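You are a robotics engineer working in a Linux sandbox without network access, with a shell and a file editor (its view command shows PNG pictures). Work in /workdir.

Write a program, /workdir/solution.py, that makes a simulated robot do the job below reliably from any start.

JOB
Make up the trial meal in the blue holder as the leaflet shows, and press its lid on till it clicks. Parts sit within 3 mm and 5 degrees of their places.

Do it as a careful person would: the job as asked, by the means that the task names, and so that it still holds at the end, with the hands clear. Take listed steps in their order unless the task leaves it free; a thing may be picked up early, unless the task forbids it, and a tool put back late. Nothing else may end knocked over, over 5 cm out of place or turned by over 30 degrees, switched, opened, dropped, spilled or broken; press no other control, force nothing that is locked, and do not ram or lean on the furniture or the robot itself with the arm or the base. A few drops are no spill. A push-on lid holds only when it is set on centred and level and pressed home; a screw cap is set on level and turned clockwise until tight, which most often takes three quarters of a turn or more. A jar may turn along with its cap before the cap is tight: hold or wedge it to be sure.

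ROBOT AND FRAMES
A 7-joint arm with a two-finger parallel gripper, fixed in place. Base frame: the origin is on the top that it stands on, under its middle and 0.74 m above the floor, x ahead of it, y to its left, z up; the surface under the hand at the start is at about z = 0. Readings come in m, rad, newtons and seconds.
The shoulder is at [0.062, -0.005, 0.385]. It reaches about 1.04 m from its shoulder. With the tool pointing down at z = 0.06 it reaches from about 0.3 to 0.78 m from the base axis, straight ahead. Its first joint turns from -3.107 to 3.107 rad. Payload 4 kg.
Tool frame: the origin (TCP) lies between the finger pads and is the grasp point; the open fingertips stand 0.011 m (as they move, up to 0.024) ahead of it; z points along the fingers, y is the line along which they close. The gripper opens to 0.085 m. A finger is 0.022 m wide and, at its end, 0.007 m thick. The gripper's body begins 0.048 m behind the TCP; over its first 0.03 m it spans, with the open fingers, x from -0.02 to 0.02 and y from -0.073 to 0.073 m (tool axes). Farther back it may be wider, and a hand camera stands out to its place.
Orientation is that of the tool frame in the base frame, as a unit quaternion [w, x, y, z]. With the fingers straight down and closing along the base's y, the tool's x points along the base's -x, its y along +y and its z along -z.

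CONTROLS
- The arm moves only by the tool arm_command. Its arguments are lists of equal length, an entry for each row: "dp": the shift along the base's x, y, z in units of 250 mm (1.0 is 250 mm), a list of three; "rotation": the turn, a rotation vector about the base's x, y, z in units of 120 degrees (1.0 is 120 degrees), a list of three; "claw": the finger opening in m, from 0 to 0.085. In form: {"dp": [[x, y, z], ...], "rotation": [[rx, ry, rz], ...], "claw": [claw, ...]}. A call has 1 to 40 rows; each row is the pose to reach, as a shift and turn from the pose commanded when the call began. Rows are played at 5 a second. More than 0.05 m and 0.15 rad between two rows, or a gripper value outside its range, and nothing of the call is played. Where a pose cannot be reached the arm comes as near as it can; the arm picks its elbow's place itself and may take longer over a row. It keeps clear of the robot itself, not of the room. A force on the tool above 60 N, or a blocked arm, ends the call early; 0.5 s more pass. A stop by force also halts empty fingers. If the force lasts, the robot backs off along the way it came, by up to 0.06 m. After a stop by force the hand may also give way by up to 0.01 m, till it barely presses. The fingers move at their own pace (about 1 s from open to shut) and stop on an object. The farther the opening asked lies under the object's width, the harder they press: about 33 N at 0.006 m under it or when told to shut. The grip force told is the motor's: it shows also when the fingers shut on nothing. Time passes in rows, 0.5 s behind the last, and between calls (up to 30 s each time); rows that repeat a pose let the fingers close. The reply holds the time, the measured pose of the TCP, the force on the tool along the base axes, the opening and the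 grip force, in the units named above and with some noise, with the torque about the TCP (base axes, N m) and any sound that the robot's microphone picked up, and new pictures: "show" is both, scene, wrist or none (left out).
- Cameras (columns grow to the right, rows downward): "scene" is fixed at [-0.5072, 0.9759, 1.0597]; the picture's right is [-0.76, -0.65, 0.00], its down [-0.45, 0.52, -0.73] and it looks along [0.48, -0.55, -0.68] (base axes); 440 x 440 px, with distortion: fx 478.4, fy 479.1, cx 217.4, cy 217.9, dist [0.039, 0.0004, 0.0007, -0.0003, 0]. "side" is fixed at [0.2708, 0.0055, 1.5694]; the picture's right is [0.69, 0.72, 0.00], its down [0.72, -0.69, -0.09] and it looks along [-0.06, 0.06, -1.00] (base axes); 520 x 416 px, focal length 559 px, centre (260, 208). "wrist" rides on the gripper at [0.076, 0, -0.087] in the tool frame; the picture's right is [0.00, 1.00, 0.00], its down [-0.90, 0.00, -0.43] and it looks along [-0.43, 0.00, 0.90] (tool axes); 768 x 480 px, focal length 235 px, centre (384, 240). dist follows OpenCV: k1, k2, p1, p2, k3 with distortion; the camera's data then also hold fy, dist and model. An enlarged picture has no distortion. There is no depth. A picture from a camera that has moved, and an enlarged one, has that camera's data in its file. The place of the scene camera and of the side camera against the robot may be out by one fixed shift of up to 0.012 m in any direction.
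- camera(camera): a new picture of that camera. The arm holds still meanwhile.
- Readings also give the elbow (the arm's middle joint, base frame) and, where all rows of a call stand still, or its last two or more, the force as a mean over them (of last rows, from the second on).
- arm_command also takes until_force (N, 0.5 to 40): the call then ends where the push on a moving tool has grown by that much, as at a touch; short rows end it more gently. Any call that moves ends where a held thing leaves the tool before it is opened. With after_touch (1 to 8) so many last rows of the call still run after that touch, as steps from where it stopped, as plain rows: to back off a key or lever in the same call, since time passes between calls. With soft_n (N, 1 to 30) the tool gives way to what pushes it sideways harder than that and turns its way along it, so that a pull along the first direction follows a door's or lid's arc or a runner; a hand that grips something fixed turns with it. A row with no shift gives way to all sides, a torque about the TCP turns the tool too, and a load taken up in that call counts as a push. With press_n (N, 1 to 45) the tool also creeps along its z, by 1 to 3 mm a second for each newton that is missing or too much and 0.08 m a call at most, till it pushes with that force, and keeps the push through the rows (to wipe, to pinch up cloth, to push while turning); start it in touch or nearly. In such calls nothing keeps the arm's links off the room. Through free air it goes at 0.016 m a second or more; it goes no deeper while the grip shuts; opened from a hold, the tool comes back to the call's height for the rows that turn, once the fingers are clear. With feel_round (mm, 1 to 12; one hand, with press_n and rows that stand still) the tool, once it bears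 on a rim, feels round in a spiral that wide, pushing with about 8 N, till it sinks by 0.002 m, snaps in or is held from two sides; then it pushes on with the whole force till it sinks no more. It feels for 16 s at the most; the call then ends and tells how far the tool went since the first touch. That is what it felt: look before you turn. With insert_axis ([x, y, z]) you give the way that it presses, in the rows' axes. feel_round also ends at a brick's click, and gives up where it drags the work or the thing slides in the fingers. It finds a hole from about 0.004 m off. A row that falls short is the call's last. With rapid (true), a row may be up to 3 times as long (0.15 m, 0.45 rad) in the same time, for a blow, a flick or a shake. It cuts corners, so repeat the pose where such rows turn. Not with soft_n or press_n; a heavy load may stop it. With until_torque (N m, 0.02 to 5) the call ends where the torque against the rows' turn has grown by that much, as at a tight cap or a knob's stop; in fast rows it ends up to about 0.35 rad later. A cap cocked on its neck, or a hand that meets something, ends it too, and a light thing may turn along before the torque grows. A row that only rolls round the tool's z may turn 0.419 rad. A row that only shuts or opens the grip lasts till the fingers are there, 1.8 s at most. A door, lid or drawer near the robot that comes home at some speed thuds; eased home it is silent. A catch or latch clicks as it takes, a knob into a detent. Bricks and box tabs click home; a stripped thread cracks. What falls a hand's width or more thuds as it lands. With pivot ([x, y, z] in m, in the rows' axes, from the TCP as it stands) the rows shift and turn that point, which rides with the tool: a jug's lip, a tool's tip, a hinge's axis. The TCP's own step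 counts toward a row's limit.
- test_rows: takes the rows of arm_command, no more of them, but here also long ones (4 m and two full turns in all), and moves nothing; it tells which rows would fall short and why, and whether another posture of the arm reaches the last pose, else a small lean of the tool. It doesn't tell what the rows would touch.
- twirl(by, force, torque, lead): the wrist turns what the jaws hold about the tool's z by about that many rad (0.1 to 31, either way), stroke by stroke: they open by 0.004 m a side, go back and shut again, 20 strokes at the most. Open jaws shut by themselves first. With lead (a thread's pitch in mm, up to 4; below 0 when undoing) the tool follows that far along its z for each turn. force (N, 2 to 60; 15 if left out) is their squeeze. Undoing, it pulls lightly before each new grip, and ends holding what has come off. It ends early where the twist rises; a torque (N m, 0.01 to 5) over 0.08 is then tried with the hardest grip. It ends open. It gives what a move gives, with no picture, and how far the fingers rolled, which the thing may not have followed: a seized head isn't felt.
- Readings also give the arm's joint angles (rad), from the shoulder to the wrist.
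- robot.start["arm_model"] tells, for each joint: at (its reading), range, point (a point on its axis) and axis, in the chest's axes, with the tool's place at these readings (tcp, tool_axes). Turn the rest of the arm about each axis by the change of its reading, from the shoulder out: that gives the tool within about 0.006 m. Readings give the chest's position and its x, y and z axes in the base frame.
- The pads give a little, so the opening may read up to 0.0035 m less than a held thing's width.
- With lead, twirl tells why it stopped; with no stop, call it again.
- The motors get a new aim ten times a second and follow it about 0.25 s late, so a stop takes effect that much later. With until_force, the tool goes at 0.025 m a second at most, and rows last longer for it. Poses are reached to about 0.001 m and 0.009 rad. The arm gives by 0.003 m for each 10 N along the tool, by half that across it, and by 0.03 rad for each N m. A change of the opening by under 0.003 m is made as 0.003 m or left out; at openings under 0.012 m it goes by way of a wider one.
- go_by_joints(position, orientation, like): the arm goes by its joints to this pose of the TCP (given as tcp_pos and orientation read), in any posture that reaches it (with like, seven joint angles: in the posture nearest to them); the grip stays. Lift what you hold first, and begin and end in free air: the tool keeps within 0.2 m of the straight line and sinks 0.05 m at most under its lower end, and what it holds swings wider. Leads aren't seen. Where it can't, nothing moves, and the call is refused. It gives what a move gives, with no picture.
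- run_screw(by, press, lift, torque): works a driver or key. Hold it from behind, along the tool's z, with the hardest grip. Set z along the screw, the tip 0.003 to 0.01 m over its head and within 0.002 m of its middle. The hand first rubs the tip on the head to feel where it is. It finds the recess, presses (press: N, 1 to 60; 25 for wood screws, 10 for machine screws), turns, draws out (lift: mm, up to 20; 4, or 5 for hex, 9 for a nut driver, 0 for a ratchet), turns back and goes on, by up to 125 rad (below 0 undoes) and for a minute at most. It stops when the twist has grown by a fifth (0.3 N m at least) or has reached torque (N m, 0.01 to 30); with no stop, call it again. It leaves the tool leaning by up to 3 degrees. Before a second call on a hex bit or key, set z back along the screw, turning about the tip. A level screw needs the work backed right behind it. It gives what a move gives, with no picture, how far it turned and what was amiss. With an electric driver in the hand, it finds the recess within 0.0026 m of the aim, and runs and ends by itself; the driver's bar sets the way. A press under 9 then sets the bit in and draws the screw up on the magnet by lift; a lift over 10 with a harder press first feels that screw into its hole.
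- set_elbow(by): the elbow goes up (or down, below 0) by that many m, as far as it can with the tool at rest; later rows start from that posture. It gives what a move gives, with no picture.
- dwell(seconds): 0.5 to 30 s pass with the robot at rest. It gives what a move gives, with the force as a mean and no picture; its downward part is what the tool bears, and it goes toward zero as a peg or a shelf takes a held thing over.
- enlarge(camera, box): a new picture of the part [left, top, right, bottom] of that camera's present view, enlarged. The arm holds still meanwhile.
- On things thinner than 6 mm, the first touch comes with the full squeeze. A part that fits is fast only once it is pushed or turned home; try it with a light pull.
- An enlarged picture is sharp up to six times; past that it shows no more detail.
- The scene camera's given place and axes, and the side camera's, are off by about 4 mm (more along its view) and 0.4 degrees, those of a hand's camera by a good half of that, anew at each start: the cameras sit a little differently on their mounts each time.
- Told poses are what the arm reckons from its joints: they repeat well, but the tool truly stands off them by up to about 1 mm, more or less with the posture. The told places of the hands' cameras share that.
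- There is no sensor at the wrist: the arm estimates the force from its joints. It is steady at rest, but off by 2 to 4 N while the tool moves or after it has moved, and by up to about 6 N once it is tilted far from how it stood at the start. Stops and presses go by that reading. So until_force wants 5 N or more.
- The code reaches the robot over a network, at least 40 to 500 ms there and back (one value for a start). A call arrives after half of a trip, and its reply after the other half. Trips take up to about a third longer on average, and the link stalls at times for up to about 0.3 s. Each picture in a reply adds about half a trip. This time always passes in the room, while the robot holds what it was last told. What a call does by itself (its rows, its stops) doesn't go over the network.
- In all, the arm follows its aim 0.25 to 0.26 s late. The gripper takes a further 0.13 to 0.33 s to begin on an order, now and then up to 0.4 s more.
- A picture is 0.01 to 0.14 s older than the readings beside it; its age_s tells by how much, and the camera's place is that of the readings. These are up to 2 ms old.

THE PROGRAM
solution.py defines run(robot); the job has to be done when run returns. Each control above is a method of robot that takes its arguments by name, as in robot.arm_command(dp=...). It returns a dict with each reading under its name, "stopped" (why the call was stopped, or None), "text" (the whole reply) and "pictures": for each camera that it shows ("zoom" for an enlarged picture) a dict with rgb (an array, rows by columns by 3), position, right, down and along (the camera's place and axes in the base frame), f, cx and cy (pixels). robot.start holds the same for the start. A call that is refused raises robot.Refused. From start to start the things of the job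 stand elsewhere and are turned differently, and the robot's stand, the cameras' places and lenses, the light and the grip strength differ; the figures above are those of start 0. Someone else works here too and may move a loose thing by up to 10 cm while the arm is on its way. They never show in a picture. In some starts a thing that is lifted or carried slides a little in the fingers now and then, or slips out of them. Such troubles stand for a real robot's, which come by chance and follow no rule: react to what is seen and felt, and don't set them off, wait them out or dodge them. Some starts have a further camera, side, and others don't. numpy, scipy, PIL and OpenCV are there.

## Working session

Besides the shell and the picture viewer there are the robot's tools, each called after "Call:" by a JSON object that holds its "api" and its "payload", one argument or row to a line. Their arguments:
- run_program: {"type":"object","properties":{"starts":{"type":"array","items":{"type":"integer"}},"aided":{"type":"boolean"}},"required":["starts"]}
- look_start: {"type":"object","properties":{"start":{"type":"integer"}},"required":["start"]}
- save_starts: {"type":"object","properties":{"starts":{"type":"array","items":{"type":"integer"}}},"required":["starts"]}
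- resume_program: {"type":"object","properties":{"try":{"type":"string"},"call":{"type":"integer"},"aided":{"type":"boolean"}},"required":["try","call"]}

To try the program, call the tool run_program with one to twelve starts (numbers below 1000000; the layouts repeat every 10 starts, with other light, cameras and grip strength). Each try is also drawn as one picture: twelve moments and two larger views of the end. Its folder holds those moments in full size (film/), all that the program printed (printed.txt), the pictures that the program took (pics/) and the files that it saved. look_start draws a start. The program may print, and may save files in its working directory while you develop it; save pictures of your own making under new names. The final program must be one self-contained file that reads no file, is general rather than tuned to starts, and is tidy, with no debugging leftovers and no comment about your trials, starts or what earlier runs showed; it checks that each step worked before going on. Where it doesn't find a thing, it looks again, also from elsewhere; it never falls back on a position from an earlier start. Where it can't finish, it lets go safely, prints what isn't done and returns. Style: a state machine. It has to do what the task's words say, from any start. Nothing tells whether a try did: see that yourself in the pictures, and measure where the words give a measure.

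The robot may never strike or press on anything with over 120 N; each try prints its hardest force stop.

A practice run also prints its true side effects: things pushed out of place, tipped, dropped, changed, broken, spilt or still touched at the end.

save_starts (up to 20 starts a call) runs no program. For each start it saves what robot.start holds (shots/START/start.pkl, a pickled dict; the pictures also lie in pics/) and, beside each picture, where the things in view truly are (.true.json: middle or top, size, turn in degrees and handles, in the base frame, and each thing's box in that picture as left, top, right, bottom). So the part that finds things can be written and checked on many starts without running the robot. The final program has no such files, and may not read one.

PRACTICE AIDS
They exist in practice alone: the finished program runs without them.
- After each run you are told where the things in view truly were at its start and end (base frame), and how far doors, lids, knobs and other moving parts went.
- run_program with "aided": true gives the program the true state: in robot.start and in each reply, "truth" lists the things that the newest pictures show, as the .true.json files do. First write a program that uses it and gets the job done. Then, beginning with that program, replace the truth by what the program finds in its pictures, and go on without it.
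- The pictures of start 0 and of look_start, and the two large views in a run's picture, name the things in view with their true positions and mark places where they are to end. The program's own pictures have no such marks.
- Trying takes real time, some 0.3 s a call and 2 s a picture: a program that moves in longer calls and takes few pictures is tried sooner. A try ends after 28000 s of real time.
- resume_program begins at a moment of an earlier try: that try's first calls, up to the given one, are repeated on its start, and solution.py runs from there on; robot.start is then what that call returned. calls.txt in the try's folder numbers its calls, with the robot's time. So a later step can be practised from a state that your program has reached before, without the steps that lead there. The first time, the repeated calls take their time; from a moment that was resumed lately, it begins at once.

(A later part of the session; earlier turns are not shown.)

```bash
cd /workdir; cat src/1_head.py src/2_things.py src/3_vision.py
```

```text
"""Make up the trial meal in the blue holder and press its lid on.

All lengths are in metres.  A pose of the hand is [x, y, z, heading, lean, bank]: the heading
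points from the fingers to the hand camera, a positive lean tips the wrist that way, and a bank
tips it sideways.  A flat thing has a place [x, y, z, yaw], with a lean and a bank too if it lies
askew; the tray's own axes are u (to the right, facing the leaflet) and v (towards the leaflet).
"""
import itertools
from collections import Counter
from contextlib import suppress
from dataclasses import dataclass, field, replace
from functools import lru_cache

import cv2
import numpy as np
from scipy import ndimage
from scipy.optimize import linear_sum_assignment
from scipy.spatial.transform import Rotation

UP = np.array([0.0, 0.0, 1.0])


# ---------------------------------------------------------------------------------- geometry

def wrap(angle):
    return (angle + np.pi) % (2 * np.pi) - np.pi


def turn(heading, lean=0.0, bank=0.0):
    """Axes, as columns, turned about z, then about their own y, then about their own x."""
    (ch, cl, cb), (sh, sl, sb) = np.cos([heading, lean, bank]), np.sin([heading, lean, bank])
    axes = np.array([(ch * cl, ch * sl * sb - sh * cb, ch * sl * cb + sh * sb),
                     (sh * cl, sh * sl * sb + ch * cb, sh * sl * cb - ch * sb),
                     (-sl, cl * sb, cl * cb)])
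    return np.moveaxis(axes, (0, 1), (-2, -1))


def angles_of(axes):
    """The heading, lean and bank of these axes."""
    return np.array([np.arctan2(axes[1, 0], axes[0, 0]), np.arcsin(-axes[2, 0]),
                     np.arctan2(axes[2, 1], axes[2, 2])])


def put(points, place):
    """Points given in a thing's own axes, in the base frame."""
    return np.asarray(points) @ turn(*place[3:]).T + place[:3]


def local(points, place):
    """Points given in the base frame, in a thing's own axes."""
    return (np.asarray(points) - place[:3]) @ turn(*place[3:])


def raised(poses, by):
    """Poses or places, so much higher."""
    return poses + np.multiply.outer(by, np.eye(np.shape(poses)[-1])[2])


def corners(*layers):
    """Corners of level rectangles, each given as (half length, half width, height)."""
    return np.array([(i * a, j * b, z) for a, b, z in layers
                     for i, j in ((-1, -1), (1, -1), (1, 1), (-1, 1))])


def rings(*layers, count=32):
    """Points on level circles, each given as (radius, height)."""
    angles = np.arange(count) * 2 * np.pi / count
    return np.array([(r * np.cos(a), r * np.sin(a), z) for r, z in layers for a in angles])


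def around(centre, half):
    """Corners of a flat box round a point."""
    return corners((half, half, -0.012), (half, half, 0.012)) + centre


def apart(a, b):
    """Distance as seen from above."""
    return np.linalg.norm(np.asarray(a)[..., :2] - np.asarray(b)[..., :2], axis=-1)


class Solid:
    """An obstacle: a box, blown up sideways by a radius and then all round by a skin."""

    def __init__(self, centre, half, axes=np.eye(3), radius=0.0, skin=0.0):
        self.centre, self.half, self.axes = np.array(centre), half, axes
        self.radius, self.skin = radius, skin
        self.top = centre[2] + np.abs(axes[2]) @ half + skin + radius * (axes[2, 2] < 1)

    @classmethod
    def block(cls, place, u, v, top, margin=0.0):
        """The block that spans the ranges u and v of a thing's axes, up to a height in it."""
        half = (np.ptp(u) / 2, np.ptp(v) / 2, top + margin)
        return cls(put((np.mean(u), np.mean(v), 0), place), half, turn(place[3]), margin)

    def distance(self, points):
        x, y, z = np.moveaxis(np.abs((points - self.centre) @ self.axes) - self.half, -1, 0)
        flat = np.hypot(x.clip(0), y.clip(0)) + np.maximum(x, y).clip(None, 0) - self.radius
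        return np.hypot(flat.clip(0), z.clip(0)) + np.maximum(flat, z).clip(None, 0) - self.skin


# ------------------------------------------------------------------------ the things of the job

HOLDER = corners((0.118, 0.074, 0.0), (0.118, 0.074, 0.0207))
HOLDER_FLOOR, HOLDER_TOP = 0.008, 0.023
TRAY = corners((0.101, 0.057, 0.0), (0.107, 0.063, 0.0365), (0.107, 0.063, 0.038))
TRAY_FLOOR, TRAY_RIM, DIVIDER_TOP = 0.004, 0.038, 0.0205
TRAY_INSIDE = (0.099, 0.055)
DIVIDERS = [((0.001, 0.005), (-0.055, 0.055)), ((0.057, 0.061), (-0.055, 0.055)),
            ((-0.099, 0.001), (-0.017, -0.013))]
LID = corners((0.1105, 0.0665, 0.0), (0.1105, 0.0665, 0.008))
LID_RIM = corners((0.1098, 0.0658, 0.004))      # the middle of the band that its skirt shows as
LID_HANDLE, LID_PLATE, LID_TOP = (0.045, 0.011), 0.009, 0.025
LID_SEAT = 0.031            # height of a closed lid's lower edge over the tray's foot
LEAFLET_WIDTH, LEAFLET_LENGTH, LEAFLET_LEAN = 0.42, 0.30, np.radians(30)
WORK_AREA = (0.64, 0.48)    # how far from the holder, along u and v, parts are looked for
MAT_TOP = 0.01


@dataclass(eq=False)
class Flat:
    """The tray or the lid, as the camera sees it and the fingers take it."""
    name: str
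    body: np.ndarray
    signal: str         # the picture signal in which its edges show
    rough: float        # how unevenly they do
    width: float        # of the part that the fingers shut on
    grips: list         # points of that part for the fingertips, each with a heading


FLAT_TRAY = Flat("tray", TRAY, "dark", 0.0005, 0.004,       # taken by a divider
                 [(0.003, 0.003, 0.009, side * np.pi / 2) for side in (1, -1)])
FLAT_LID = Flat("lid", LID_RIM, "line", 0.0008, 0.022,      # taken by its handle
                [(0.007, 0, 0.0125, 0), (-0.007, 0, 0.0125, np.pi)])


@dataclass(eq=False)
class Food:
    name: str
    signal: str         # the picture signal in which it stands out
    body: np.ndarray    # points on its surface, about the middle of its foot
    squeeze: float      # how much less than its width to ask for: it holds, and leaves no dent
    bites: tuple        # how far under its top the fingertips may take it, the surest first
    bounce: float       # how much a fall speaks against a way to put it down, for each metre
    slots: list         # its places (u, v) in the tray, in an order that leaves the fingers room

    @property
    def on_black(self):
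        """The signal in which it stands out from the tray."""
        return "light" if self.signal == "grain" else self.signal

    @property
    def radius(self):
        return self.body[:, 0].max()

    @property
    def height(self):
        return self.body[:, 2].max()


SPHERE = rings(*[(0.015 * np.sin(a), 0.015 - 0.015 * np.cos(a))
                 for a in np.linspace(0, np.pi, 13)], count=24)
PELLET = rings((0.015, 0.0), (0.014, 0.0175), (0.0125, 0.019))
DISC = rings((0.0235, 0.0), (0.0235, 0.022), (0.022, 0.024))
LUMP = rings((0.013, 0.0), (0.0155, 0.003), (0.0155, 0.019), (0.013, 0.022))
MEATBALL = Food("meatball", "red", SPHERE, 0.0052, (0.020, 0.017, 0.014), 2000,
                [(-0.0823, 0.004), (-0.0823, 0.038), (-0.0157, 0.038),
                 (-0.049, 0.038), (-0.049, 0.004), (-0.0157, 0.004)])
GRAVY = Food("gravy pellet", "red", PELLET, 0.0054, (0.010, 0.0085, 0.007), 900,
             [(-0.0823, -0.036), (-0.0157, -0.036), (-0.049, -0.036)])
RICE = Food("rice portion", "grain", DISC, 0.0044, (0.011, 0.009, 0.007), 900,
            [(0.031, -0.0272), (0.031, 0.0272)])
PEAS = Food("pea portion", "green", LUMP, 0.0023, (0.011, 0.0095, 0.008), 900,
            [(0.080, -0.0363), (0.080, 0.0363), (0.080, 0.0)])
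RECIPE = (MEATBALL, GRAVY, RICE, PEAS)      # in the leaflet's order


@dataclass(eq=False)
class Piece:
    """One portion of food where it was last seen; a tilt turns it about its middle."""
    food: Food
    foot: np.ndarray
    score: float = 1.0          # how plainly it showed
    tilt: tuple = (0.0, 0.0)    # rotation vector about the base's x and y
    sure: bool = False          # whether a close look has told what it is
    attempts: int = 0           # how often it has been shoved in vain, or could not be taken

    @property
    def middle(self):
        return self.foot + UP * self.food.height / 2

    @property
    def axes(self):
        return Rotation.from_rotvec([*self.tilt, 0]).as_matrix()

    @property
    def body(self):
        return (self.food.body - UP * self.food.height / 2) @ self.axes.T + self.middle

    @property
    def top(self):
        body = self.body
        return np.r_[body[body[:, 2] > body[:, 2].max() - 0.002, :2].mean(0), body[:, 2].max()]

    def may_be(self, food):
        return self.food is food or self.food.signal == food.signal and not self.sure

    def solid(self, give=0.0):
        """As an obstacle, which may be counted on to give way sideways by so much."""
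        radius, half = self.food.radius - give, self.food.height / 2
        if self.food is MEATBALL:
            return Solid(self.foot, (0, 0, half), skin=radius + 0.0015)
        return Solid(self.middle, (0, 0, half), self.axes, radius, 0.0015)


def walls(place, inside, outside, top, margin):
    (a, b), (c, d) = inside, outside
    spans = [((-c, -a), (-d, d)), ((a, c), (-d, d)), ((-c, c), (-d, -b)), ((-c, c), (b, d))]
    return [Solid.block(place, u, v, top, margin) for u, v in spans]


def holder_solids(place):
    return walls(place, (0.103, 0.059), HOLDER[:, :2].max(0), HOLDER_TOP, 0.002)


def tray_solids(place):
    return (walls(place, TRAY_INSIDE, TRAY[:, :2].max(0), TRAY_RIM, 0.002)
            + [Solid.block(place, u, v, DIVIDER_TOP, 0.002) for u, v in DIVIDERS]
            + [Solid(place[:3], (*TRAY_INSIDE, TRAY_FLOOR + 0.001), turn(place[3]))])


def lid_solids(place):
    return [Solid(place[:3], (*LID[:, :2].max(0), LID_PLATE + 0.001), turn(place[3]), 0.002),
            Solid(place[:3], (*LID_HANDLE, LID_TOP + 0.002), turn(place[3]), 0.003)]


def leaflet_solids(place):
    axes = turn(place[3]) @ Rotation.from_rotvec([-LEAFLET_LEAN, 0, 0]).as_matrix()
    side = LEAFLET_WIDTH / 2
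    board = Solid(place[:3] + axes @ [0, 0.003, LEAFLET_LENGTH / 2],
                  (side, 0.003, LEAFLET_LENGTH / 2 + 0.012), axes, 0.012)
    return [board, Solid.block(place, (-side, side), (0.0, 0.17), 0.006, 0.005)]


# ------------------------------------------------------------------------------------- vision

CAMERA_AT = np.array([0.0757, 0.0, -0.087])
CAMERA_AXES = np.array([[0, 1, 0], [-0.9027, 0, -0.4302], [-0.4302, 0, 0.9027]])
CAMERA_FOCAL, CAMERA_SIZE = 235.2, np.array([768, 480])
FINGERTIPS = np.array([0.0096, 0.0, 0.0237])    # front edge of the shut fingers, in tool axes
FINGER_ROW = 265    # the fingers show only below this row of the hand camera's picture


class Camera:
    """What is known of the hand camera: its error of mounting and its colour cast."""

    def __init__(self, start):
        told = np.array(start["pictures"]["wrist"]["position"])
        self.shift = told - start["tcp_pos"] - rotation_of(start) @ CAMERA_AT
        self.error = np.zeros(6)
        self.white = np.ones(3, np.float32)


class View:
    """A picture of the hand camera, with the means to go between it and the room."""

    def __init__(self, picture, camera):
        self.camera, self.rgb = camera, np.asarray(picture["rgb"], np.uint8)
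        self.focal, self.centre = picture["f"], np.array([picture["cx"], picture["cy"]])
        self.told_axes = Rotation.from_matrix(
            [picture["right"], picture["down"], picture["along"]]).as_matrix()
        self.told_eye = np.array(picture["position"]) - camera.shift
        self.tool_axes = self.told_axes.T @ CAMERA_AXES
        self.tcp = self.told_eye - self.tool_axes @ CAMERA_AT

    @property
    def eye(self):
        return self.told_eye + self.camera.error[:3] @ self.told_axes

    @property
    def axes(self):
        return Rotation.from_rotvec(self.camera.error[3:]).as_matrix() @ self.told_axes

    def pixels(self, points):
        ahead = (points - self.eye) @ self.axes.T
        return self.centre + self.focal * ahead[..., :2] / ahead[..., 2:].clip(1e-3)

    @lru_cache(maxsize=8)
    def signal(self, name):
        """A picture in which one kind of surface is high, whatever the light."""
        white = self.camera.white
        balanced = np.minimum(self.rgb / white, 250 / white.max())
        r, g, b = cv2.split(cv2.GaussianBlur(balanced, (0, 0), 0.8))
        total, most = r + g + b + 30, np.maximum(np.maximum(r, g), b)
        return {
            "red": lambda: ((r - np.maximum(g, b)) - (g - b).clip(0) / 4).clip(0) / total,
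            "green": lambda: (g - np.maximum(r, b)).clip(0) / total.clip(250),
            "blue": lambda: np.minimum(b - g, 2 * (g - r)).clip(0) / total,
            "cream": lambda: 3 * ((np.minimum(r, g) - b) / total).clip(-0.01, 0.03),
            "tint": lambda: (3 * most + 30) / total - 1,
            "light": lambda: np.log(np.minimum(np.minimum(r, g), b) + 20),
            "line": lambda: np.log(total),
            "grain": lambda: grain_of(np.log(total + 30)),
            "colour": lambda: np.log(cv2.merge([r, g, b]) + 20),
            "dark": lambda: 1 - (most + 2 * (b - r - 8).clip(0)).clip(45, 255) / 255,
        }[name]()

    def read(self, name, pixels):
        """A signal at these pixels; NaN outside the picture."""
        at = (pixels - 0.5).clip(-9, 9999).astype(np.float32).reshape(-1, pixels.shape[-2], 2)
        values = cv2.remap(self.signal(name), at, None, cv2.INTER_LINEAR,
                           borderMode=cv2.BORDER_CONSTANT, borderValue=(np.nan,) * 3)
        return values.reshape(pixels.shape[:-1] + values.shape[2:])

    def sample(self, name, points):
        return self.read(name, self.pixels(points))


class Outline:
    """The edge points found in a view near the silhouette of a convex body."""

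    def __init__(self, view, body, signal, reach, usable=None):
        self.view = view
        self.scale = view.focal / ((body.mean(0) - view.eye) @ view.axes[2])
        seen = view.pixels(body)
        hull = cv2.convexHull(seen.astype(np.float32), returnPoints=False)[:, 0]
        lengths = np.linalg.norm(seen[np.roll(hull, -1)] - seen[hull], axis=1)
        stations = (np.arange(120) + 0.5) / 120 * lengths.sum()
        side = np.searchsorted(lengths.cumsum(), stations)
        share = 1 - (lengths.cumsum()[side] - stations) / lengths[side]
        self.first, self.second = hull[side], np.roll(hull, -1)[side]
        points = body[self.first] + share[:, None] * (body[self.second] - body[self.first])
        along, outward = self.directions(seen)

        steps = np.linspace(-reach, reach, 49) * self.scale
        band = np.linspace(-0.5, 0.5, 5) * min(lengths.sum() / 120, 0.005 * self.scale)
        comb = (view.pixels(points)[:, None, None] + band[:, None, None] * along[:, None, None]
                + steps[:, None] * outward[:, None, None])
        profile = np.atleast_3d(view.read(signal, comb).mean(1))
        keep = np.isfinite(profile).all((1, 2)) & (True if usable is None else usable(points))
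        millimetre = 0.001 * self.scale / (steps[1] - steps[0])
        fall = -ndimage.gaussian_filter1d(np.nan_to_num(profile), max(1.0, 0.4 * millimetre),
                                          axis=1, order=1, mode="nearest")
        fall = (np.abs(fall) if signal == "colour" else fall).sum(2)
        if signal == "line":    # clear plastic shows as a band that may be light or dark
            fall = ndimage.gaussian_filter1d(np.sqrt(np.abs(fall)), 2 * millimetre, mode="constant")
        rows, peak = np.arange(len(fall)), fall.argmax(1).clip(1, len(steps) - 2)
        before, at, after = (fall[rows, peak + k] for k in (-1, 0, 1))
        fine = (0.5 * (before - after) / np.minimum(before - 2 * at + after, -1e-9)).clip(-1, 1)
        found = comb[rows, 2, peak] + (fine * (steps[1] - steps[0]))[:, None] * outward
        self.sought = keep.sum()
        keep &= at > 0.2 * np.median(at[keep] if keep.any() else at).clip(1e-5)
        self.found, self.first, self.second = found[keep], self.first[keep], self.second[keep]

    def directions(self, seen):
        along = seen[self.second] - seen[self.first]
        along /= np.linalg.norm(along, axis=1, keepdims=True) + 1e-9
        return along, np.stack([along[:, 1], -along[:, 0]], 1)

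    def misfit(self, body):
        """How far outside the body's silhouette each edge point lies."""
        seen = self.view.pixels(body)
        return ((self.found - seen[self.first]) * self.directions(seen)[1]).sum(1) / self.scale


def fit_body(views, shape, guess, stages, rough=0.0005, prior=None, usable=None):
    """Fit the parameters of shape(parameters) to its silhouettes in the views.

    Each stage seeks the edges anew, in a signal and within a reach.  prior(parameters) may give
    further misfits, in standard deviations.  Returns the parameters and the share of the
    silhouettes that lies on edges.
    """
    values = np.array(guess, float)

    def misfits(trial):
        body = shape(trial)
        return np.concatenate([outline.misfit(body) / rough for outline in outlines]
                              + [prior(trial) if prior else [], (trial - guess) / 0.02])

    for signal, reach in stages:
        outlines = [Outline(view, shape(values), signal, reach, usable) for view in views]
        count = sum(len(outline.found) for outline in outlines)
        if count < 15:
            return values, 0.0
        for tolerance in np.geomspace(max(1.0, reach / rough), 1.0, 6):
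            now = misfits(values)
            slopes = np.array([misfits(values + step) - now
                               for step in np.eye(len(values)) * 1e-5]).T / 1e-5
            weights = np.ones(len(now))
            weights[:count] = 1 / (1 + (now[:count] / (2 * tolerance)) ** 2)
            values = values - np.linalg.lstsq(slopes * weights[:, None], now * weights)[0]
    body = shape(values)
    return values, np.mean([(np.abs(outline.misfit(body)) < 2.5 * rough).sum()
                            / max(outline.sought, 15) for outline in outlines])


class Plan:
    """Views laid on one level grid, as a map of a part of the table."""

    def __init__(self, views, place, half, cell, blinds=()):
        u, v = (np.arange(-h, h + cell / 2, cell) for h in half)
        self.points = put(np.stack(np.broadcast_arrays(u, v[:, None], 0.0), -1), place)
        self.views, self.place, self.half, self.cell = views, place, np.array(half), cell
        self.pixels = []
        for view in views:
            pixels = view.pixels(self.points).astype(np.float32)
            for blind in blinds:
                shadow = self.cells(view.eye + (blind - view.eye) * (
                    (view.eye[2] - place[2]) / (view.eye[2] - blind[:, 2:]).clip(0.02)))
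                mask = np.zeros(pixels.shape[:2], np.uint8)
                cv2.fillConvexPoly(mask, cv2.convexHull(shadow.astype(np.int32)), 1)
                pixels[mask > 0] = -9
            self.pixels.append(pixels)

    def cells(self, points):
        return (local(points, self.place)[..., :2] + self.half) / self.cell

    def layers(self, name):
        return np.array([view.read(name, pixels) for view, pixels in zip(self.views, self.pixels)])

    def map(self, name):
        return median(self.layers(name))

    def rectangle(self, mask):
        """Middle, sides and turn in degrees of the least rectangle round the cells of a mask."""
        return cv2.minAreaRect(self.points[mask][:, :2].astype(np.float32))

    def spots(self, layer, radius):
        """How much a disc at each cell stands over nearly all of its surroundings."""
        size = radius / self.cell
        smooth = ndimage.uniform_filter(np.nan_to_num(layer), max(1, round(size / 3)))
        smooth[np.isnan(layer)] = np.nan

        def round_about(distance, count):
            shifts = rings((distance, 0), count=count)
            return np.sort([cv2.warpAffine(smooth, np.array([[1, 0, x], [0, 1, y]]),
                                           smooth.shape[::-1], flags=cv2.INTER_NEAREST,
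                                           borderValue=np.nan) for x, y, _ in shifts], axis=0)

        inside, outside = round_about(0.6 * size, 8), round_about(1.55 * size, 12)
        return inside[1:].mean(0) * 0.5 + inside[1] * 0.5 - outside[8]


def grain_of(picture):
    """High where a picture is covered with thin dark lines, as rice is from close by."""
    lines = cv2.morphologyEx(picture, cv2.MORPH_BLACKHAT, np.ones((5, 5)))
    lines = cv2.GaussianBlur(lines.clip(0, 0.06), (0, 0), 2).clip(0.006, 0.022)
    for operation, size in ((cv2.MORPH_CLOSE, 15), (cv2.MORPH_OPEN, 21)):
        lines = cv2.morphologyEx(lines, operation,
                                 cv2.getStructuringElement(cv2.MORPH_ELLIPSE, (size, size)))
    return 8 * (lines - 0.006)


def median(layers):
    """Median over the first axis that passes over NaN, and is NaN where all are."""
    ordered, count = np.sort(layers, axis=0), np.isfinite(layers).sum(0, keepdims=True)
    middle = [np.take_along_axis(ordered, k.clip(0), 0)[0] for k in ((count - 1) // 2, count // 2)]
    return (middle[0] + middle[1]) / 2


def rotation_of(reading):
    return Rotation.from_quat(np.roll(reading["orientation"], -1)).as_matrix()
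```

```bash
cd /workdir; cat src/4_find.py src/5_motion.py
```

```text
# ------------------------------------------------------------------------------ finding things

def white_of(views):
    """The camera's colour cast, from the nearly grey surfaces in the views."""
    rgb = np.concatenate([view.rgb[::6, ::6].reshape(-1, 3) for view in views])
    rgb = rgb[(rgb.min(1) > 50) & (rgb.max(1) < 235) & (rgb.min(1) > 0.7 * rgb.max(1))]
    return np.median(rgb / rgb.mean(1, keepdims=True), axis=0).astype(np.float32)


def find_slab(plan, mask, body):
    """Place of the patch of the mask that is most like the body seen from above, or None."""
    mask = cv2.morphologyEx(mask.astype(np.uint8), cv2.MORPH_OPEN, np.ones((3, 3)))
    count, labels, stats, _ = cv2.connectedComponentsWithStats(mask)
    size, best = 2 * body[:, :2].max(0), (0.07, None)
    for label in range(1, count):
        if stats[label, cv2.CC_STAT_AREA] * plan.cell ** 2 > 0.4 * size.prod():
            (x, y), (a, b), degrees = plan.rectangle(labels == label)
            miss = np.abs([max(a, b), min(a, b)] - size).sum()
            if miss < best[0]:
                best = (miss, np.array([x, y, 0, np.radians(degrees + 90 * (b > a))]))
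    return best[1]


def fit_flat(views, flat, place, reaches):
    """Refine x, y and yaw of a level thing; returns its place and how well it fits."""
    def place_at(values):
        return np.array([values[0], values[1], place[2], values[2] * 10])

    values, fit = fit_body(views, lambda trial: put(flat.body, place_at(trial)),
                           [place[0], place[1], place[3] / 10],
                           [(flat.signal, reach) for reach in reaches], flat.rough)
    return place_at(values), fit


def rim_shows(view, flat, place, usable):
    """Whether an edge runs along each side of a flat thing's rim, as far as it is in sight."""
    rim = flat.body[-4:]
    for a, b in zip(rim, np.roll(rim, 1, 0)):
        across = np.outer(np.linspace(-0.008, 0.008, 33), np.cross(b - a, UP) / apart(a, b))
        points = put(np.linspace(a, b, 44)[2:-2, None] + across, place)
        profiles = np.where(usable(points), view.sample("line", points), np.nan)
        profiles = profiles.reshape(8, 5, -1).mean(1)
        fine = profiles - ndimage.gaussian_filter1d(profiles, 3, mode="nearest")
        contrasts = np.ptp(fine[:, 6:-6], axis=1)
        if (contrasts < 0.025).sum() > 0.6 * np.isfinite(contrasts).sum():
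            return False
    return True


def find_fingertips(view):
    """The pixel at which the slit between the shut fingers meets their front edge."""
    picture = cv2.GaussianBlur(np.log(view.rgb + 20.0), (0, 0), 1.5)
    x, y = view.pixels(view.tcp + view.tool_axes @ FINGERTIPS).astype(int)
    pad = int(0.04 * view.focal)
    slit = np.median(picture[y + 2 * pad:y + 3 * pad, x - 2 * pad:x + 2 * pad].sum(2), axis=0)
    x += ndimage.gaussian_filter1d(slit, pad / 8, order=2, mode="nearest").argmax() - 2 * pad
    steps = np.abs(np.diff(picture[y - 2 * pad:y + 2 * pad, x - pad:x + pad], axis=0)).sum(2)
    return np.array([x + 0.5, y + np.percentile(steps, 25, axis=1).argmax() - 2 * pad + 1])


def fit_holder(views, fingers, place):
    """The holder's place and how well it fits; sets the camera's error of mounting with it."""
    camera, seen = fingers.camera, find_fingertips(fingers)

    def shape(values):
        camera.error = values[3:] * [1, 1, 1, 2, 2, 2]
        return put(HOLDER, [values[0], values[1], 0, values[2] * 10])

    def prior(values):
        tips = fingers.pixels(fingers.tcp + fingers.tool_axes @ FINGERTIPS)
        return np.r_[values[3:] / 0.0025, 3 * (tips - seen)]

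    values, fit = fit_body(views, shape, np.r_[place[:2], place[3] / 10, np.zeros(6)],
                           [("blue", reach) for reach in (0.018, 0.008, 0.003, 0.002)], prior=prior)
    return np.array([values[0], values[1], 0, values[2] * 10]), fit


def leaflet_face(place, margin=0.0):
    """Corners of the leaflet's board, whose place is the middle of its lower edge."""
    slope = np.array([0, np.sin(LEAFLET_LEAN), np.cos(LEAFLET_LEAN)])
    side = np.array([LEAFLET_WIDTH / 2 + margin, 0, 0])
    return put([i * side + k * slope for i in (-1, 1)
                for k in (-margin, LEAFLET_LENGTH + margin)], place)


def find_leaflet(views, holder):
    """Place of the leaning board behind the holder, from its print seen in stereo, or None."""
    plan = Plan(views, np.r_[put((0, 0.33, 0.13), holder), holder[3]], (0.45, 0.3), 0.0012)
    sift, marks = cv2.SIFT_create(), []
    for view, layer in zip(views, plan.layers("line")):
        grey = np.nan_to_num(np.exp(layer) / 3.2).astype(np.uint8)
        keys, looks = sift.detectAndCompute(grey, None)
        if len(keys) > 1:
            columns, rows = np.round([key.pt for key in keys]).astype(int).T
            marks.append((view.eye, plan.points[rows, columns] - view.eye, looks))
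    cloud = [np.empty((0, 3))]
    for (eye_a, rays_a, looks_a), (eye_b, rays_b, looks_b) in itertools.combinations(marks, 2):
        pairs = [(m.queryIdx, m.trainIdx) for m, n in cv2.BFMatcher().knnMatch(looks_a, looks_b, 2)
                 if m.distance < 0.85 * n.distance]
        if pairs:
            a, b = rays_a[np.array(pairs)[:, 0]], rays_b[np.array(pairs)[:, 1]]
            normal = np.cross(a, b)
            square = (normal ** 2).sum(1) + 1e-12
            met = eye_a + a * ((np.cross(eye_b - eye_a, b) * normal).sum(1) / square)[:, None]
            gap = np.abs(normal @ (eye_b - eye_a)) / np.sqrt(square)
            cloud.append(met[(gap < 0.004) & (met[:, 2] > 0.02) & (met[:, 2] < 0.28)])
    cloud, support, place = np.concatenate(cloud), 11, None
    for yaw in holder[3] + np.radians(np.arange(-45, 46)):
        u, v, z = (cloud @ turn(yaw)).T
        v = v - z * np.tan(LEAFLET_LEAN)
        counts = np.diff(np.searchsorted(np.sort(v), v[:, None] + [-0.005, 0.005]))[:, 0]
        if counts.max(initial=0) > support:
            on_board = np.abs(v - v[counts.argmax()]) < 0.005
            support = on_board.sum()
            middle = np.percentile(u[on_board], [6, 94]).mean()
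            place = np.r_[turn(yaw) @ [middle, np.median(v[on_board]), 0], yaw]
    if place is None:
        return None
    # The board's side edges lie where its white falls off to the table on both sides.
    offsets = np.arange(-0.12, 0.12, 0.002)
    heights = np.linspace(0.01, 0.12, 12)[:, None] * [0, np.tan(LEAFLET_LEAN), 1]

    def strip(u):
        points = put(heights + (offsets + u)[:, None, None] * [1, 0, 0], place)
        return np.array([view.sample("light", points) for view in views])

    steps = [median(np.moveaxis(strip(side * (LEAFLET_WIDTH / 2 - 0.004))
                                - strip(side * (LEAFLET_WIDTH / 2 + 0.004)), 1, -1
                                ).reshape(-1, len(offsets))) for side in (-1, 1)]
    match = ndimage.gaussian_filter1d(np.nan_to_num(steps).clip(-0.2, 0.2).sum(0), 1)
    return np.r_[put((offsets[match.argmax()], 0, 0), place), place[3]]


def tray_way_round(views, place):
    """The tray's place with its yaw turned so that the dividers lie where they show."""
    def edges(yaw):
        total = 0.0
        for (u0, u1), (v0, v1) in DIVIDERS[1:]:
            lengthwise = u1 - u0 > v1 - v0
            along = np.linspace(-0.035, 0.035, 30)[:, None, None] * [lengthwise, not lengthwise, 0]
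            across = np.linspace(-0.004, 0.004, 17)[:, None] * [not lengthwise, lengthwise, 0]
            points = put(along + across + [(u0 + u1) / 2, (v0 + v1) / 2, DIVIDER_TOP - 0.001],
                         np.r_[place[:3], yaw])
            for view in views:
                total += np.nansum(np.abs(median(np.diff(view.sample("line", points)))))
        return total

    return np.r_[place[:3], max(place[3], wrap(place[3] + np.pi), key=edges)]


def plain_table(plan):
    return (plan.map("tint") < 0.15) & (plan.map("dark") < 0.8)


def find_lid(plan):
    """Place of the faint rectangle of the lid's rim on the plain parts of a plan, or None."""
    layers, plain = plan.layers("line"), plain_table(plan)
    half, best = (LID[:, :2].max(0) - 0.001) / plan.cell, (0.0, None)
    slopes = [np.gradient(layers, axis=axis) for axis in (2, 1)]
    tensor = np.dstack([np.nan_to_num(median(a * b / (slopes[0] ** 2 + slopes[1] ** 2 + 2e-4)))
                        for a, b in itertools.combinations_with_replacement(slopes, 2)])
    tensor = cv2.GaussianBlur(tensor, (0, 0), 0.002 / plan.cell)
    side = int(np.hypot(*plain.shape))
    stack = np.float32(np.dstack([tensor[..., 0] - tensor[..., 2], 2 * tensor[..., 1], plain]))
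    for yaw in np.radians(np.arange(0, 180, 2.0)):
        back = np.c_[turn(yaw)[:2, :2], plan.half / plan.cell - turn(yaw)[:2, :2].sum(1) * side / 2]
        turned = cv2.warpAffine(stack, back, (side, side), flags=cv2.WARP_INVERSE_MAP + 1)
        cos, sin = np.float32([np.cos(2 * yaw), np.sin(2 * yaw)])
        crosswise = turned[..., 0] * cos + turned[..., 1] * sin
        length, width = (1.9 * half).astype(int)
        ends, sides = cv2.blur(crosswise, (1, width)), cv2.blur(-crosswise, (length, 1))
        four = ([np.roll(ends, round(k * half[0]), 1) for k in (-1, 1)]
                + [np.roll(sides, round(k * half[1]), 0) for k in (-1, 1)])
        score = np.prod(np.clip(four, 0.003, None), axis=0) ** 0.25
        score *= cv2.blur(turned[..., 2], (length, width)) > 0.8
        row, column = np.unravel_index(score.argmax(), score.shape)
        if score.max() > best[0]:
            x, y, _ = put(np.r_[back @ [column, row, 1] * plan.cell - plan.half, 0], plan.place)
            best = (score.max(), np.array([x, y, 0, plan.place[3] + yaw]))
    return best[1]


def find_mats(plan):
    """The strongly coloured boards that parts lie on, as obstacles."""
    coloured = (plan.map("tint") > 0.25) & ~(plan.map("blue") > 0.06)
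    coloured = cv2.morphologyEx(coloured.astype(np.uint8), cv2.MORPH_CLOSE, np.ones((3, 3)))
    wider_than_food = np.ones((round(0.04 / plan.cell),) * 2)
    count, labels = cv2.connectedComponents(
        cv2.morphologyEx(coloured, cv2.MORPH_OPEN, wider_than_food))
    mats = []
    for label in range(1, count):
        (x, y), (a, b), degrees = plan.rectangle(labels == label)
        if 0.09 < min(a, b) and max(a, b) < 0.32:
            mats.append(Solid((x, y, 0), (a / 2, b / 2, MAT_TOP + 0.001),
                              turn(np.radians(degrees)), 0.003))
    return mats


def peaks_of(plan, scores, least):
    """Pieces at the peaks of each food's map of scores, the plainest first."""
    peaks, pieces = [], []
    for food, score in scores.items():
        score = cv2.GaussianBlur(np.nan_to_num(score), (0, 0), 0.002 / plan.cell)
        highest = ndimage.maximum_filter(score, round(food.radius / plan.cell))
        peaks += [Piece(food, plan.points[row, column] * [1, 1, 0], score[row, column])
                  for row, column in np.argwhere((score == highest) & (score > least))]
    for peak in sorted(peaks, key=lambda peak: -peak.score):
        if all(apart(peak.foot, other.foot) > 0.7 * (peak.food.radius + other.food.radius)
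               for other in pieces):
            pieces.append(peak)
            top = peak.foot + UP * plan.place[2]
            if peak.food is MEATBALL and redness(plan.views, top) > 0.345:
                peak.food = GRAVY
    return pieces


def redness(views, point):
    """How strong the colour round a point is; gravy's is stronger than meat's."""
    ring = rings((0.004, 0), (0.008, 0), (0.011, 0), count=12) + point
    r, g, b = np.concatenate([np.exp(view.sample("colour", ring)) - 20 for view in views]).T
    return np.nanpercentile(np.r_[(r - b) / (r + g + b + 1), 0], 90)


def find_pieces(plan, close):
    """The portions of food that lie on the table.  From afar, rice shows only as a pale spot."""
    scores = {food: plan.spots(plan.map(food.signal), food.radius)
              for food in (MEATBALL, PEAS) + (RICE,) * close}
    pieces = peaks_of(plan, scores, 0.03)
    if not close:
        pale = peaks_of(plan, {RICE: plan.spots(plan.map("cream"), 0.9 * RICE.radius)}, 0.015)
        pieces += [hint for hint in pale if all(apart(hint.foot, p.foot) > 0.03 for p in pieces)]
    return pieces


def find_contents(views, tray):
    """The portions of food that lie in or on the tray, close as they may be to one another."""
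    def within(points, margin):
        return (np.abs(local(points, tray)[..., :2]) < np.add(TRAY_INSIDE, margin)).all(-1)

    plan = Plan(views, raised(tray, 0.022), np.add(TRAY_INSIDE, 0.035), 0.001)
    dark, red = plan.map("dark"), plan.map("red") > 0.06
    green = ndimage.binary_fill_holes((plan.map("green") > 0.02) & (dark < 0.81))
    limit = np.where(plan.map("grain") > 0.03, 0.7, 0.42 * within(plan.points, 0.012))
    pale = (dark < limit) & ~red & ~green & ~(plan.map("blue") > 0.06)
    scores = {}
    for food, mask in ((MEATBALL, red), (PEAS, green), (RICE, pale)):
        size = round(2 * food.radius / plan.cell) | 1
        disc = cv2.getStructuringElement(cv2.MORPH_ELLIPSE, (size, size))
        scores[food] = cv2.filter2D(mask / disc.sum(), -1, disc * 1.0,
                                    borderType=cv2.BORDER_CONSTANT)
    scores[RICE] *= 1.15    # on its edge, it covers less than the others do
    return [piece for piece in peaks_of(plan, scores, 0.65) if within(piece.foot, 0.016)]


def recognise(pieces, known):
    """The pieces, with what is known of those that lay in the same places before."""
    for piece, old in itertools.product(pieces, known):
        if apart(old.foot, piece.foot) < 0.012 and old.food.signal == piece.food.signal:
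            piece.food, piece.sure, piece.attempts = old.food, old.sure, old.attempts
    return pieces


def shows(view, piece):
    """Whether the colour or the grain of a piece shows where it should lie."""
    food = piece.food
    points = rings((0.35 * food.radius, 0), (0.7 * food.radius, 0), count=16)
    values = view.sample(food.signal, points + piece.foot + UP * 0.7 * food.height)
    return (values > 0.06).mean() > 0.3


def stages_for(signal):
    return [(signal, 0.009), (signal, 0.004), ("colour", 0.002)]


def fit_piece(views, piece, stages, free=2):
    """A piece fitted to its silhouettes in x and y (2), in z too (3), or in its tilt too (5)."""
    guess = np.r_[piece.foot, np.divide(piece.tilt, 50)]

    def piece_at(values, score=1.0):
        values = np.r_[values, guess[free:]]
        return Piece(piece.food, values[:3], score, values[3:] * 50)

    return piece_at(*fit_body(views, lambda values: piece_at(values).body, guess[:free], stages,
                              prior=lambda values: (values[3:] - guess[3:free]) / 0.004))


def locate(views, food, feet, levels, stages):
    """How a portion lies near one of the feet: flat on one of the levels, unless clearly not."""
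    def best(feet, tilts, free):
        return max((fit_piece(views, Piece(food, foot, tilt=tilt), stages, free)
                    for foot in feet for tilt in tilts),
                   key=lambda fit: fit.score + 0.04 * fit.axes[2, 2])

    def either_way(tilt):
        """Both ways up for a pellet; the other portions are alike at top and bottom."""
        angle = np.hypot(*tilt)
        ways = [tilt, tilt * (1 - np.pi / angle) if angle else np.array([np.pi, 0])]
        return ways if food is GRAVY else [ways[int(angle > np.pi / 2)]]

    loose = best(feet, [np.zeros(2)], 3)
    flat = best([np.r_[loose.foot[:2], z] for z in levels], either_way(loose.tilt), 2)
    if food is not MEATBALL:
        askew = best(feet, np.r_[rings((0.6, 0), count=6), rings((1.5, 0), count=8)[:4]][:, :2], 5)
        askew = best([askew.foot], either_way(askew.tilt), 5)
        loose = askew if abs(askew.axes[2, 2]) < 0.985 else loose
    lifted = loose.foot[2] > flat.foot[2] + 0.0035
    return loose if loose.score > flat.score + (0.03 if lifted else 0.09) else flat


def identify(views, piece, feet, levels, stages):
    """What a piece is, by its shape and colour, and how it lies."""
    def merit(fit):
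        return fit.score + 3 * (0.36 - redness(views, fit.middle)) * (fit.food is MEATBALL)

    return max((locate(views, food, feet, levels, stages) for food in RECIPE if piece.may_be(food)),
               key=merit)
# ------------------------------------------------------------------------------------- motion

SHOULDER = np.array([0.06, 0.0, 0.385])
UPPER_ARM, FOREARM, HAND_LENGTH = 0.4208, 0.3143, 0.3095
OPEN = 0.085
DOWNWARD = np.array([1, -1, -1])    # takes level axes to those of a hand that points down
STAND = corners((0.11, 0.17, 0.07), (0.11, 0.17, 0.10)) + [0.01, 0.04, 0]
ROBOT = [Solid((0.01, 0.04, 0.085), (0.11, 0.17, 0.021), radius=0.006),     # plate of the stand
         Solid((0.01, 0.0, 0.0), (0, 0, 0.07), radius=0.115),               # its pedestal
         Solid((0.06, 0.0, 0.2), (0, 0, 0.25), radius=0.07),                # the arm's foot
         Solid((-0.045, 0.175, 0.5), (0, 0, 0.4), radius=0.045)]            # the mast


class Trouble(Exception):
    """A step did not go as it should."""


def tip(width):
    """How far the fingertips stand ahead of the TCP at this opening."""
    return np.sqrt(0.05715 ** 2 - (width / 2 - 0.006) ** 2) - 0.03315


def hand_balls(width):
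    """Balls (x, y, z, radius) in tool axes that stand for the hand at this opening."""
    pad, end = width / 2, tip(width)
    finger = [(x, pad + y, end - z, 0.0) for x in np.linspace(-0.011, 0.011, 7)
              for y, z in ((0, 0), (0.0065, 0), (0.0132, 0.010), (0.0132, 0.020))]
    side = finger + [(0, pad + 0.008, end - 0.028, 0.012), (0, pad + 0.020, end - 0.046, 0.016),
                     (0, pad / 2 + 0.036, -0.052, 0.020), (0, 0.050, -0.076, 0.022),
                     (0, 0.018, -0.068, 0.022), (0.045, 0.022, -0.157, 0.038)]
    middle = [(0, 0, -0.112, 0.042), (-0.030, 0, -0.102, 0.030), (0.082, 0, -0.092, 0.021),
              (0.066, 0, -0.120, 0.028), (0, 0, -0.17, 0.05), (0, 0, -0.23, 0.05),
              (0, 0, -0.30, 0.058)]
    return np.array(side + [(x, -y, z, r) for x, y, z, r in side] + middle)


def hand_axes(poses):
    """The tool's axes, as columns, at these poses."""
    return np.ascontiguousarray(turn(*np.moveaxis(np.asarray(poses), -1, 0)[3:])) * DOWNWARD


def polar(poses):
    """Poses by bearing and distance from the arm's axis, with a roll against that for heading."""
    x, y, z, heading, *tilt = np.moveaxis(np.asarray(poses), -1, 0)
    bearing = np.arctan2(y, x - SHOULDER[0])
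    return np.stack([bearing, np.hypot(y, x - SHOULDER[0]), z, wrap(heading - bearing), *tilt], -1)


def unpolar(states):
    bearing, distance, z, roll, *tilt = np.moveaxis(np.asarray(states), -1, 0)
    return np.stack([SHOULDER[0] + distance * np.cos(bearing), distance * np.sin(bearing), z,
                     bearing + roll, *tilt], -1)


def poses_with(tool_point, targets, headings, leans):
    """All poses, for the given headings and leans, that bring a tool point to a target."""
    targets = np.reshape(targets, (-1, 3))
    which, heading, lean = (a.ravel() for a in np.meshgrid(range(len(targets)), headings, leans))
    poses = np.c_[targets[which], heading, lean, 0 * lean]
    poses[:, :3] -= hand_axes(poses) @ tool_point
    return poses


def posture(poses):
    """Joint angles for these poses with the elbow upright (rough, where the wrist is straight)."""
    axes = hand_axes(poses)
    x, y, z = np.moveaxis(poses[..., :3] - HAND_LENGTH * axes[..., 2] - SHOULDER, -1, 0)
    bearing, span = np.arctan2(y, x), np.sqrt(x * x + y * y + z * z)
    elbow = np.arccos(((span ** 2 - UPPER_ARM ** 2 - FOREARM ** 2)
                       / (2 * UPPER_ARM * FOREARM)).clip(-1, 1))
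    shoulder = np.arccos(z / span) - np.arctan2(FOREARM * np.sin(elbow),
                                                UPPER_ARM + FOREARM * np.cos(elbow))

    def turned(a, b, angle):
        cos, sin = np.cos(angle)[..., None], np.sin(angle)[..., None]
        return cos * a + sin * b, cos * b - sin * a

    # The tool's axes as seen from each link in turn.
    outward, aside = turned(axes[..., 0, :], axes[..., 1, :], bearing)
    along, across = turned(axes[..., 2, :], outward, shoulder + elbow)
    twist = np.arctan(aside[..., 2] * across[..., 2] / (across[..., 2] ** 2 + 0.01))
    across, aside = turned(across, aside, twist)
    wrist = np.arctan2(across[..., 2], along[..., 2])
    roll = np.arctan2(aside[..., 0], -aside[..., 1])
    return np.stack([bearing, shoulder, 0 * bearing, elbow, -twist, wrist, roll], -1)


def reachable(poses, spare=0.0, most_roll=2.8):
    """Whether the arm gets to these poses, with so many radians to spare at its joints."""
    _, _, _, elbow, _, wrist, roll = np.moveaxis(posture(poses), -1, 0)
    return ((elbow > 0.22 + 2 * spare) & (elbow < 2.51 - spare) & (np.abs(wrist) < 2.0 - spare)
            & (np.abs(roll) < most_roll - spare) & (np.abs(polar(poses)[..., 3]) < 2.8 - spare))


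def liftable(poses, by):
    """Whether the arm gets to these poses, and straight up from them by so much."""
    return reachable(poses, 0.015) & reachable(raised(poses, by), 0.015)


def clearance(poses, balls, solids):
    """Least distance of the balls, riding with the tool, from the table and the solids."""
    points = poses[..., None, :3] + balls[:, :3] @ np.swapaxes(hand_axes(poses), -1, -2)
    gaps = points[..., 2] - balls[:, 3]
    lowest = gaps.reshape(-1, len(balls)).min(0, initial=np.inf)
    for solid in solids:
        low = lowest < solid.top + 0.02
        gaps[..., low] = np.minimum(gaps[..., low],
                                    solid.distance(points[..., low, :]) - balls[low, 3])
    return gaps.min(-1)


def rows_through(stations, step=0.036):
    """Poses a row apart along polar stations, with a gentle start and stop."""
    stations = np.array(stations)
    legs = np.diff(stations, axis=0)
    sweep = legs[:, 0] * np.maximum(stations[1:, 1], stations[:-1, 1])
    shifts = np.linalg.norm([sweep, legs[:, 1], legs[:, 2]], axis=0) / step
    turns = np.hypot(legs[:, 0] + legs[:, 3], np.hypot(legs[:, 4], legs[:, 5]))
    turns = np.maximum(turns, np.abs(legs[:, 0])) / 0.125
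    marks = np.r_[0, np.cumsum(np.maximum(shifts, turns) + 1e-6)]
    count = np.arange(1, np.ceil(marks[-1]) + 3)
    pace = np.minimum(np.minimum(count, count[::-1]) / 3 + 0.1, 1).cumsum()
    return unpolar(np.array([np.interp(pace / pace[-1] * marks[-1], marks, column)
                             for column in stations.T]).T)


def route(start, goal, balls, solids):
    """Rows of the shortest way found from start to goal that keeps the balls off the solids."""
    a, b = polar(start), polar(goal)
    needed = min(0.004, clearance(np.array([start, goal]), balls, solids).min() - 0.001)
    ways = [[a, b]] + [[a, a + swing, b + swing, b]
                       for swing in np.outer([-0.25, -0.12, 0.12, 0.25], np.eye(6)[0])]
    for distance, rise in itertools.product((None, 0.3, 0.38, 0.48), (0, 0.05, 0.12, 0.22, 0.32)):
        def via(state, roll=None):
            return np.array([state[0], distance or state[1], max(state[2], min(a[2], b[2]) + rise),
                             state[3] if roll is None else roll, *state[4:]])

        ways += [[a, via(a), b], [a, via(b), b], [a, via((a + b) / 2), b], [a, via(a), via(b), b],
                 [a, via(a, b[3]), b], [a, via(b, a[3]), b], [a, via(a), via(b, a[3]), via(b), b],
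                 [a, via(a), via(a, b[3]), via(b), b]]
    for way in sorted(ways, key=lambda way: len(rows_through(way, 0.02))
                      + 60 * max(state[2] for state in way) + len(way)):
        rows = rows_through(way, 0.015)
        if (reachable(rows, most_roll=3.0) | ~reachable(start)).all() \
                and clearance(rows, balls, solids).min() >= needed:
            return rows_through(way)
    return None


class Arm:
    """Plays poses as rows, and keeps track of the pose that is commanded."""

    def __init__(self, robot):
        self.robot, self.claw, self.reading = robot, OPEN, robot.start
        self.clicked = False    # whether a click has been heard since this was cleared
        self.stiffness = 0.0    # of the jaws, as felt on the last firm thing between them
        self.take_measured()

    def take_measured(self):
        self.at, self.axes = self.tcp, rotation_of(self.reading)

    @property
    def tcp(self):
        return np.array(self.reading["tcp_pos"])

    @property
    def pose(self):
        return np.r_[self.at, angles_of(self.axes * DOWNWARD)]

    @property
    def measured(self):
        return np.r_[self.tcp, self.pose[3:]]

    @property
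    def opening(self):
        return self.reading["gripper_width"]

    @property
    def holds(self):
        return self.reading["grip_force"] > 1.0 and self.opening > 0.002

    def play(self, poses, **options):
        """Play the poses; returns why the robot stopped early, or None."""
        poses = np.array(poses)
        while len(poses):
            axes = hand_axes(poses[:40])
            turns = Rotation.from_matrix(axes @ self.axes.T).as_rotvec()
            count = np.r_[np.linalg.norm(turns, axis=1) > 2.8, True].argmax()
            self.reading = self.robot.arm_command(
                dp=((poses[:count, :3] - self.at) / 0.25).tolist(),
                rotation=(turns[:count] / np.radians(120)).tolist(),
                claw=[float(self.claw)] * count, **options)
            self.at, self.axes, poses = poses[count - 1, :3], axes[count - 1], poses[count:]
            heard = str(self.reading.get("heard"))
            self.clicked |= "snap" in heard or "click" in heard
            if self.reading["stopped"] or "out of reach" in self.reading["text"]:
                self.take_measured()
                return self.reading["stopped"] or "out of reach"
        return None

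    def follow(self, rows, exact=False):
        """Play rows through free air, and make sure that the hand has got to the last."""
        goal = rows[-1]
        for _ in range(3):
            stopped = self.play(list(rows) + [goal])
            if stopped:
                raise Trouble(stopped)
            turned = Rotation.from_matrix(rotation_of(self.reading) @ self.axes.T).magnitude()
            miss = max(np.linalg.norm(self.tcp - self.at), turned / 15)
            if miss < (0.0006 if exact else 0.002):
                return
            self.play([goal])
            self.take_measured()
            rows = self.line(goal)
        if miss > 0.003:
            raise Trouble("the hand does not get to its pose")

    def line(self, goal, step=0.02):
        return rows_through([polar(self.pose), polar(goal)], step)

    def rise(self, by):
        self.follow(self.line(raised(self.pose, by)))

    def touch(self, goal, force=6.0, step=0.005):
        """Go to the goal slowly; returns whether the hand met something on the way."""
        start = self.pose
        count = int(np.linalg.norm(goal[:3] - start[:3]) / step) + 1
        change = np.r_[goal[:3] - start[:3], wrap(goal[3:] - start[3:])]
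        stopped = self.play([start + change * k / count for k in range(1, count + 1)],
                            until_force=force)
        if stopped and "left the tool" in stopped:
            raise Trouble(stopped)
        return bool(stopped)

    def grip(self, width):
        """Drive the fingers to this opening; returns the one at which they come to rest."""
        self.claw = width
        for _ in range(3):
            stopped = self.play([self.pose] * 3)
            if not stopped and (self.holds or abs(self.opening - width) < 0.002):
                break
        return self.opening

    def pinch(self, food, width):
        """Shut the fingers on a piece of food of this width, as lightly as is safe.

        Stiff jaws sink further into soft food, and are asked for a little less: once they are
        near the opening asked, they drive on to it with all their force.
        """
        sinking = np.interp(self.stiffness, (3800, 4800), (0, 0.001)) * (food is not MEATBALL)
        self.grip(width - food.squeeze - sinking)
        if not self.holds:
            self.grip(self.claw - 0.0032)
        elif food is MEATBALL:
            self.stiffness = self.reading["grip_force"] / max(self.opening - self.claw, 0.003)

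    def straighten(self, pose):
        """Go to a pose close by, and get there with the elbow upright and the wrist untwisted."""
        quaternion = np.roll(Rotation.from_matrix(hand_axes(pose)).as_quat(), 1)
        try:
            self.reading = self.robot.go_by_joints(position=pose[:3].tolist(),
                                                   orientation=quaternion.tolist(),
                                                   like=posture(pose).tolist())
        except self.robot.Refused:
            return
        self.take_measured()
```

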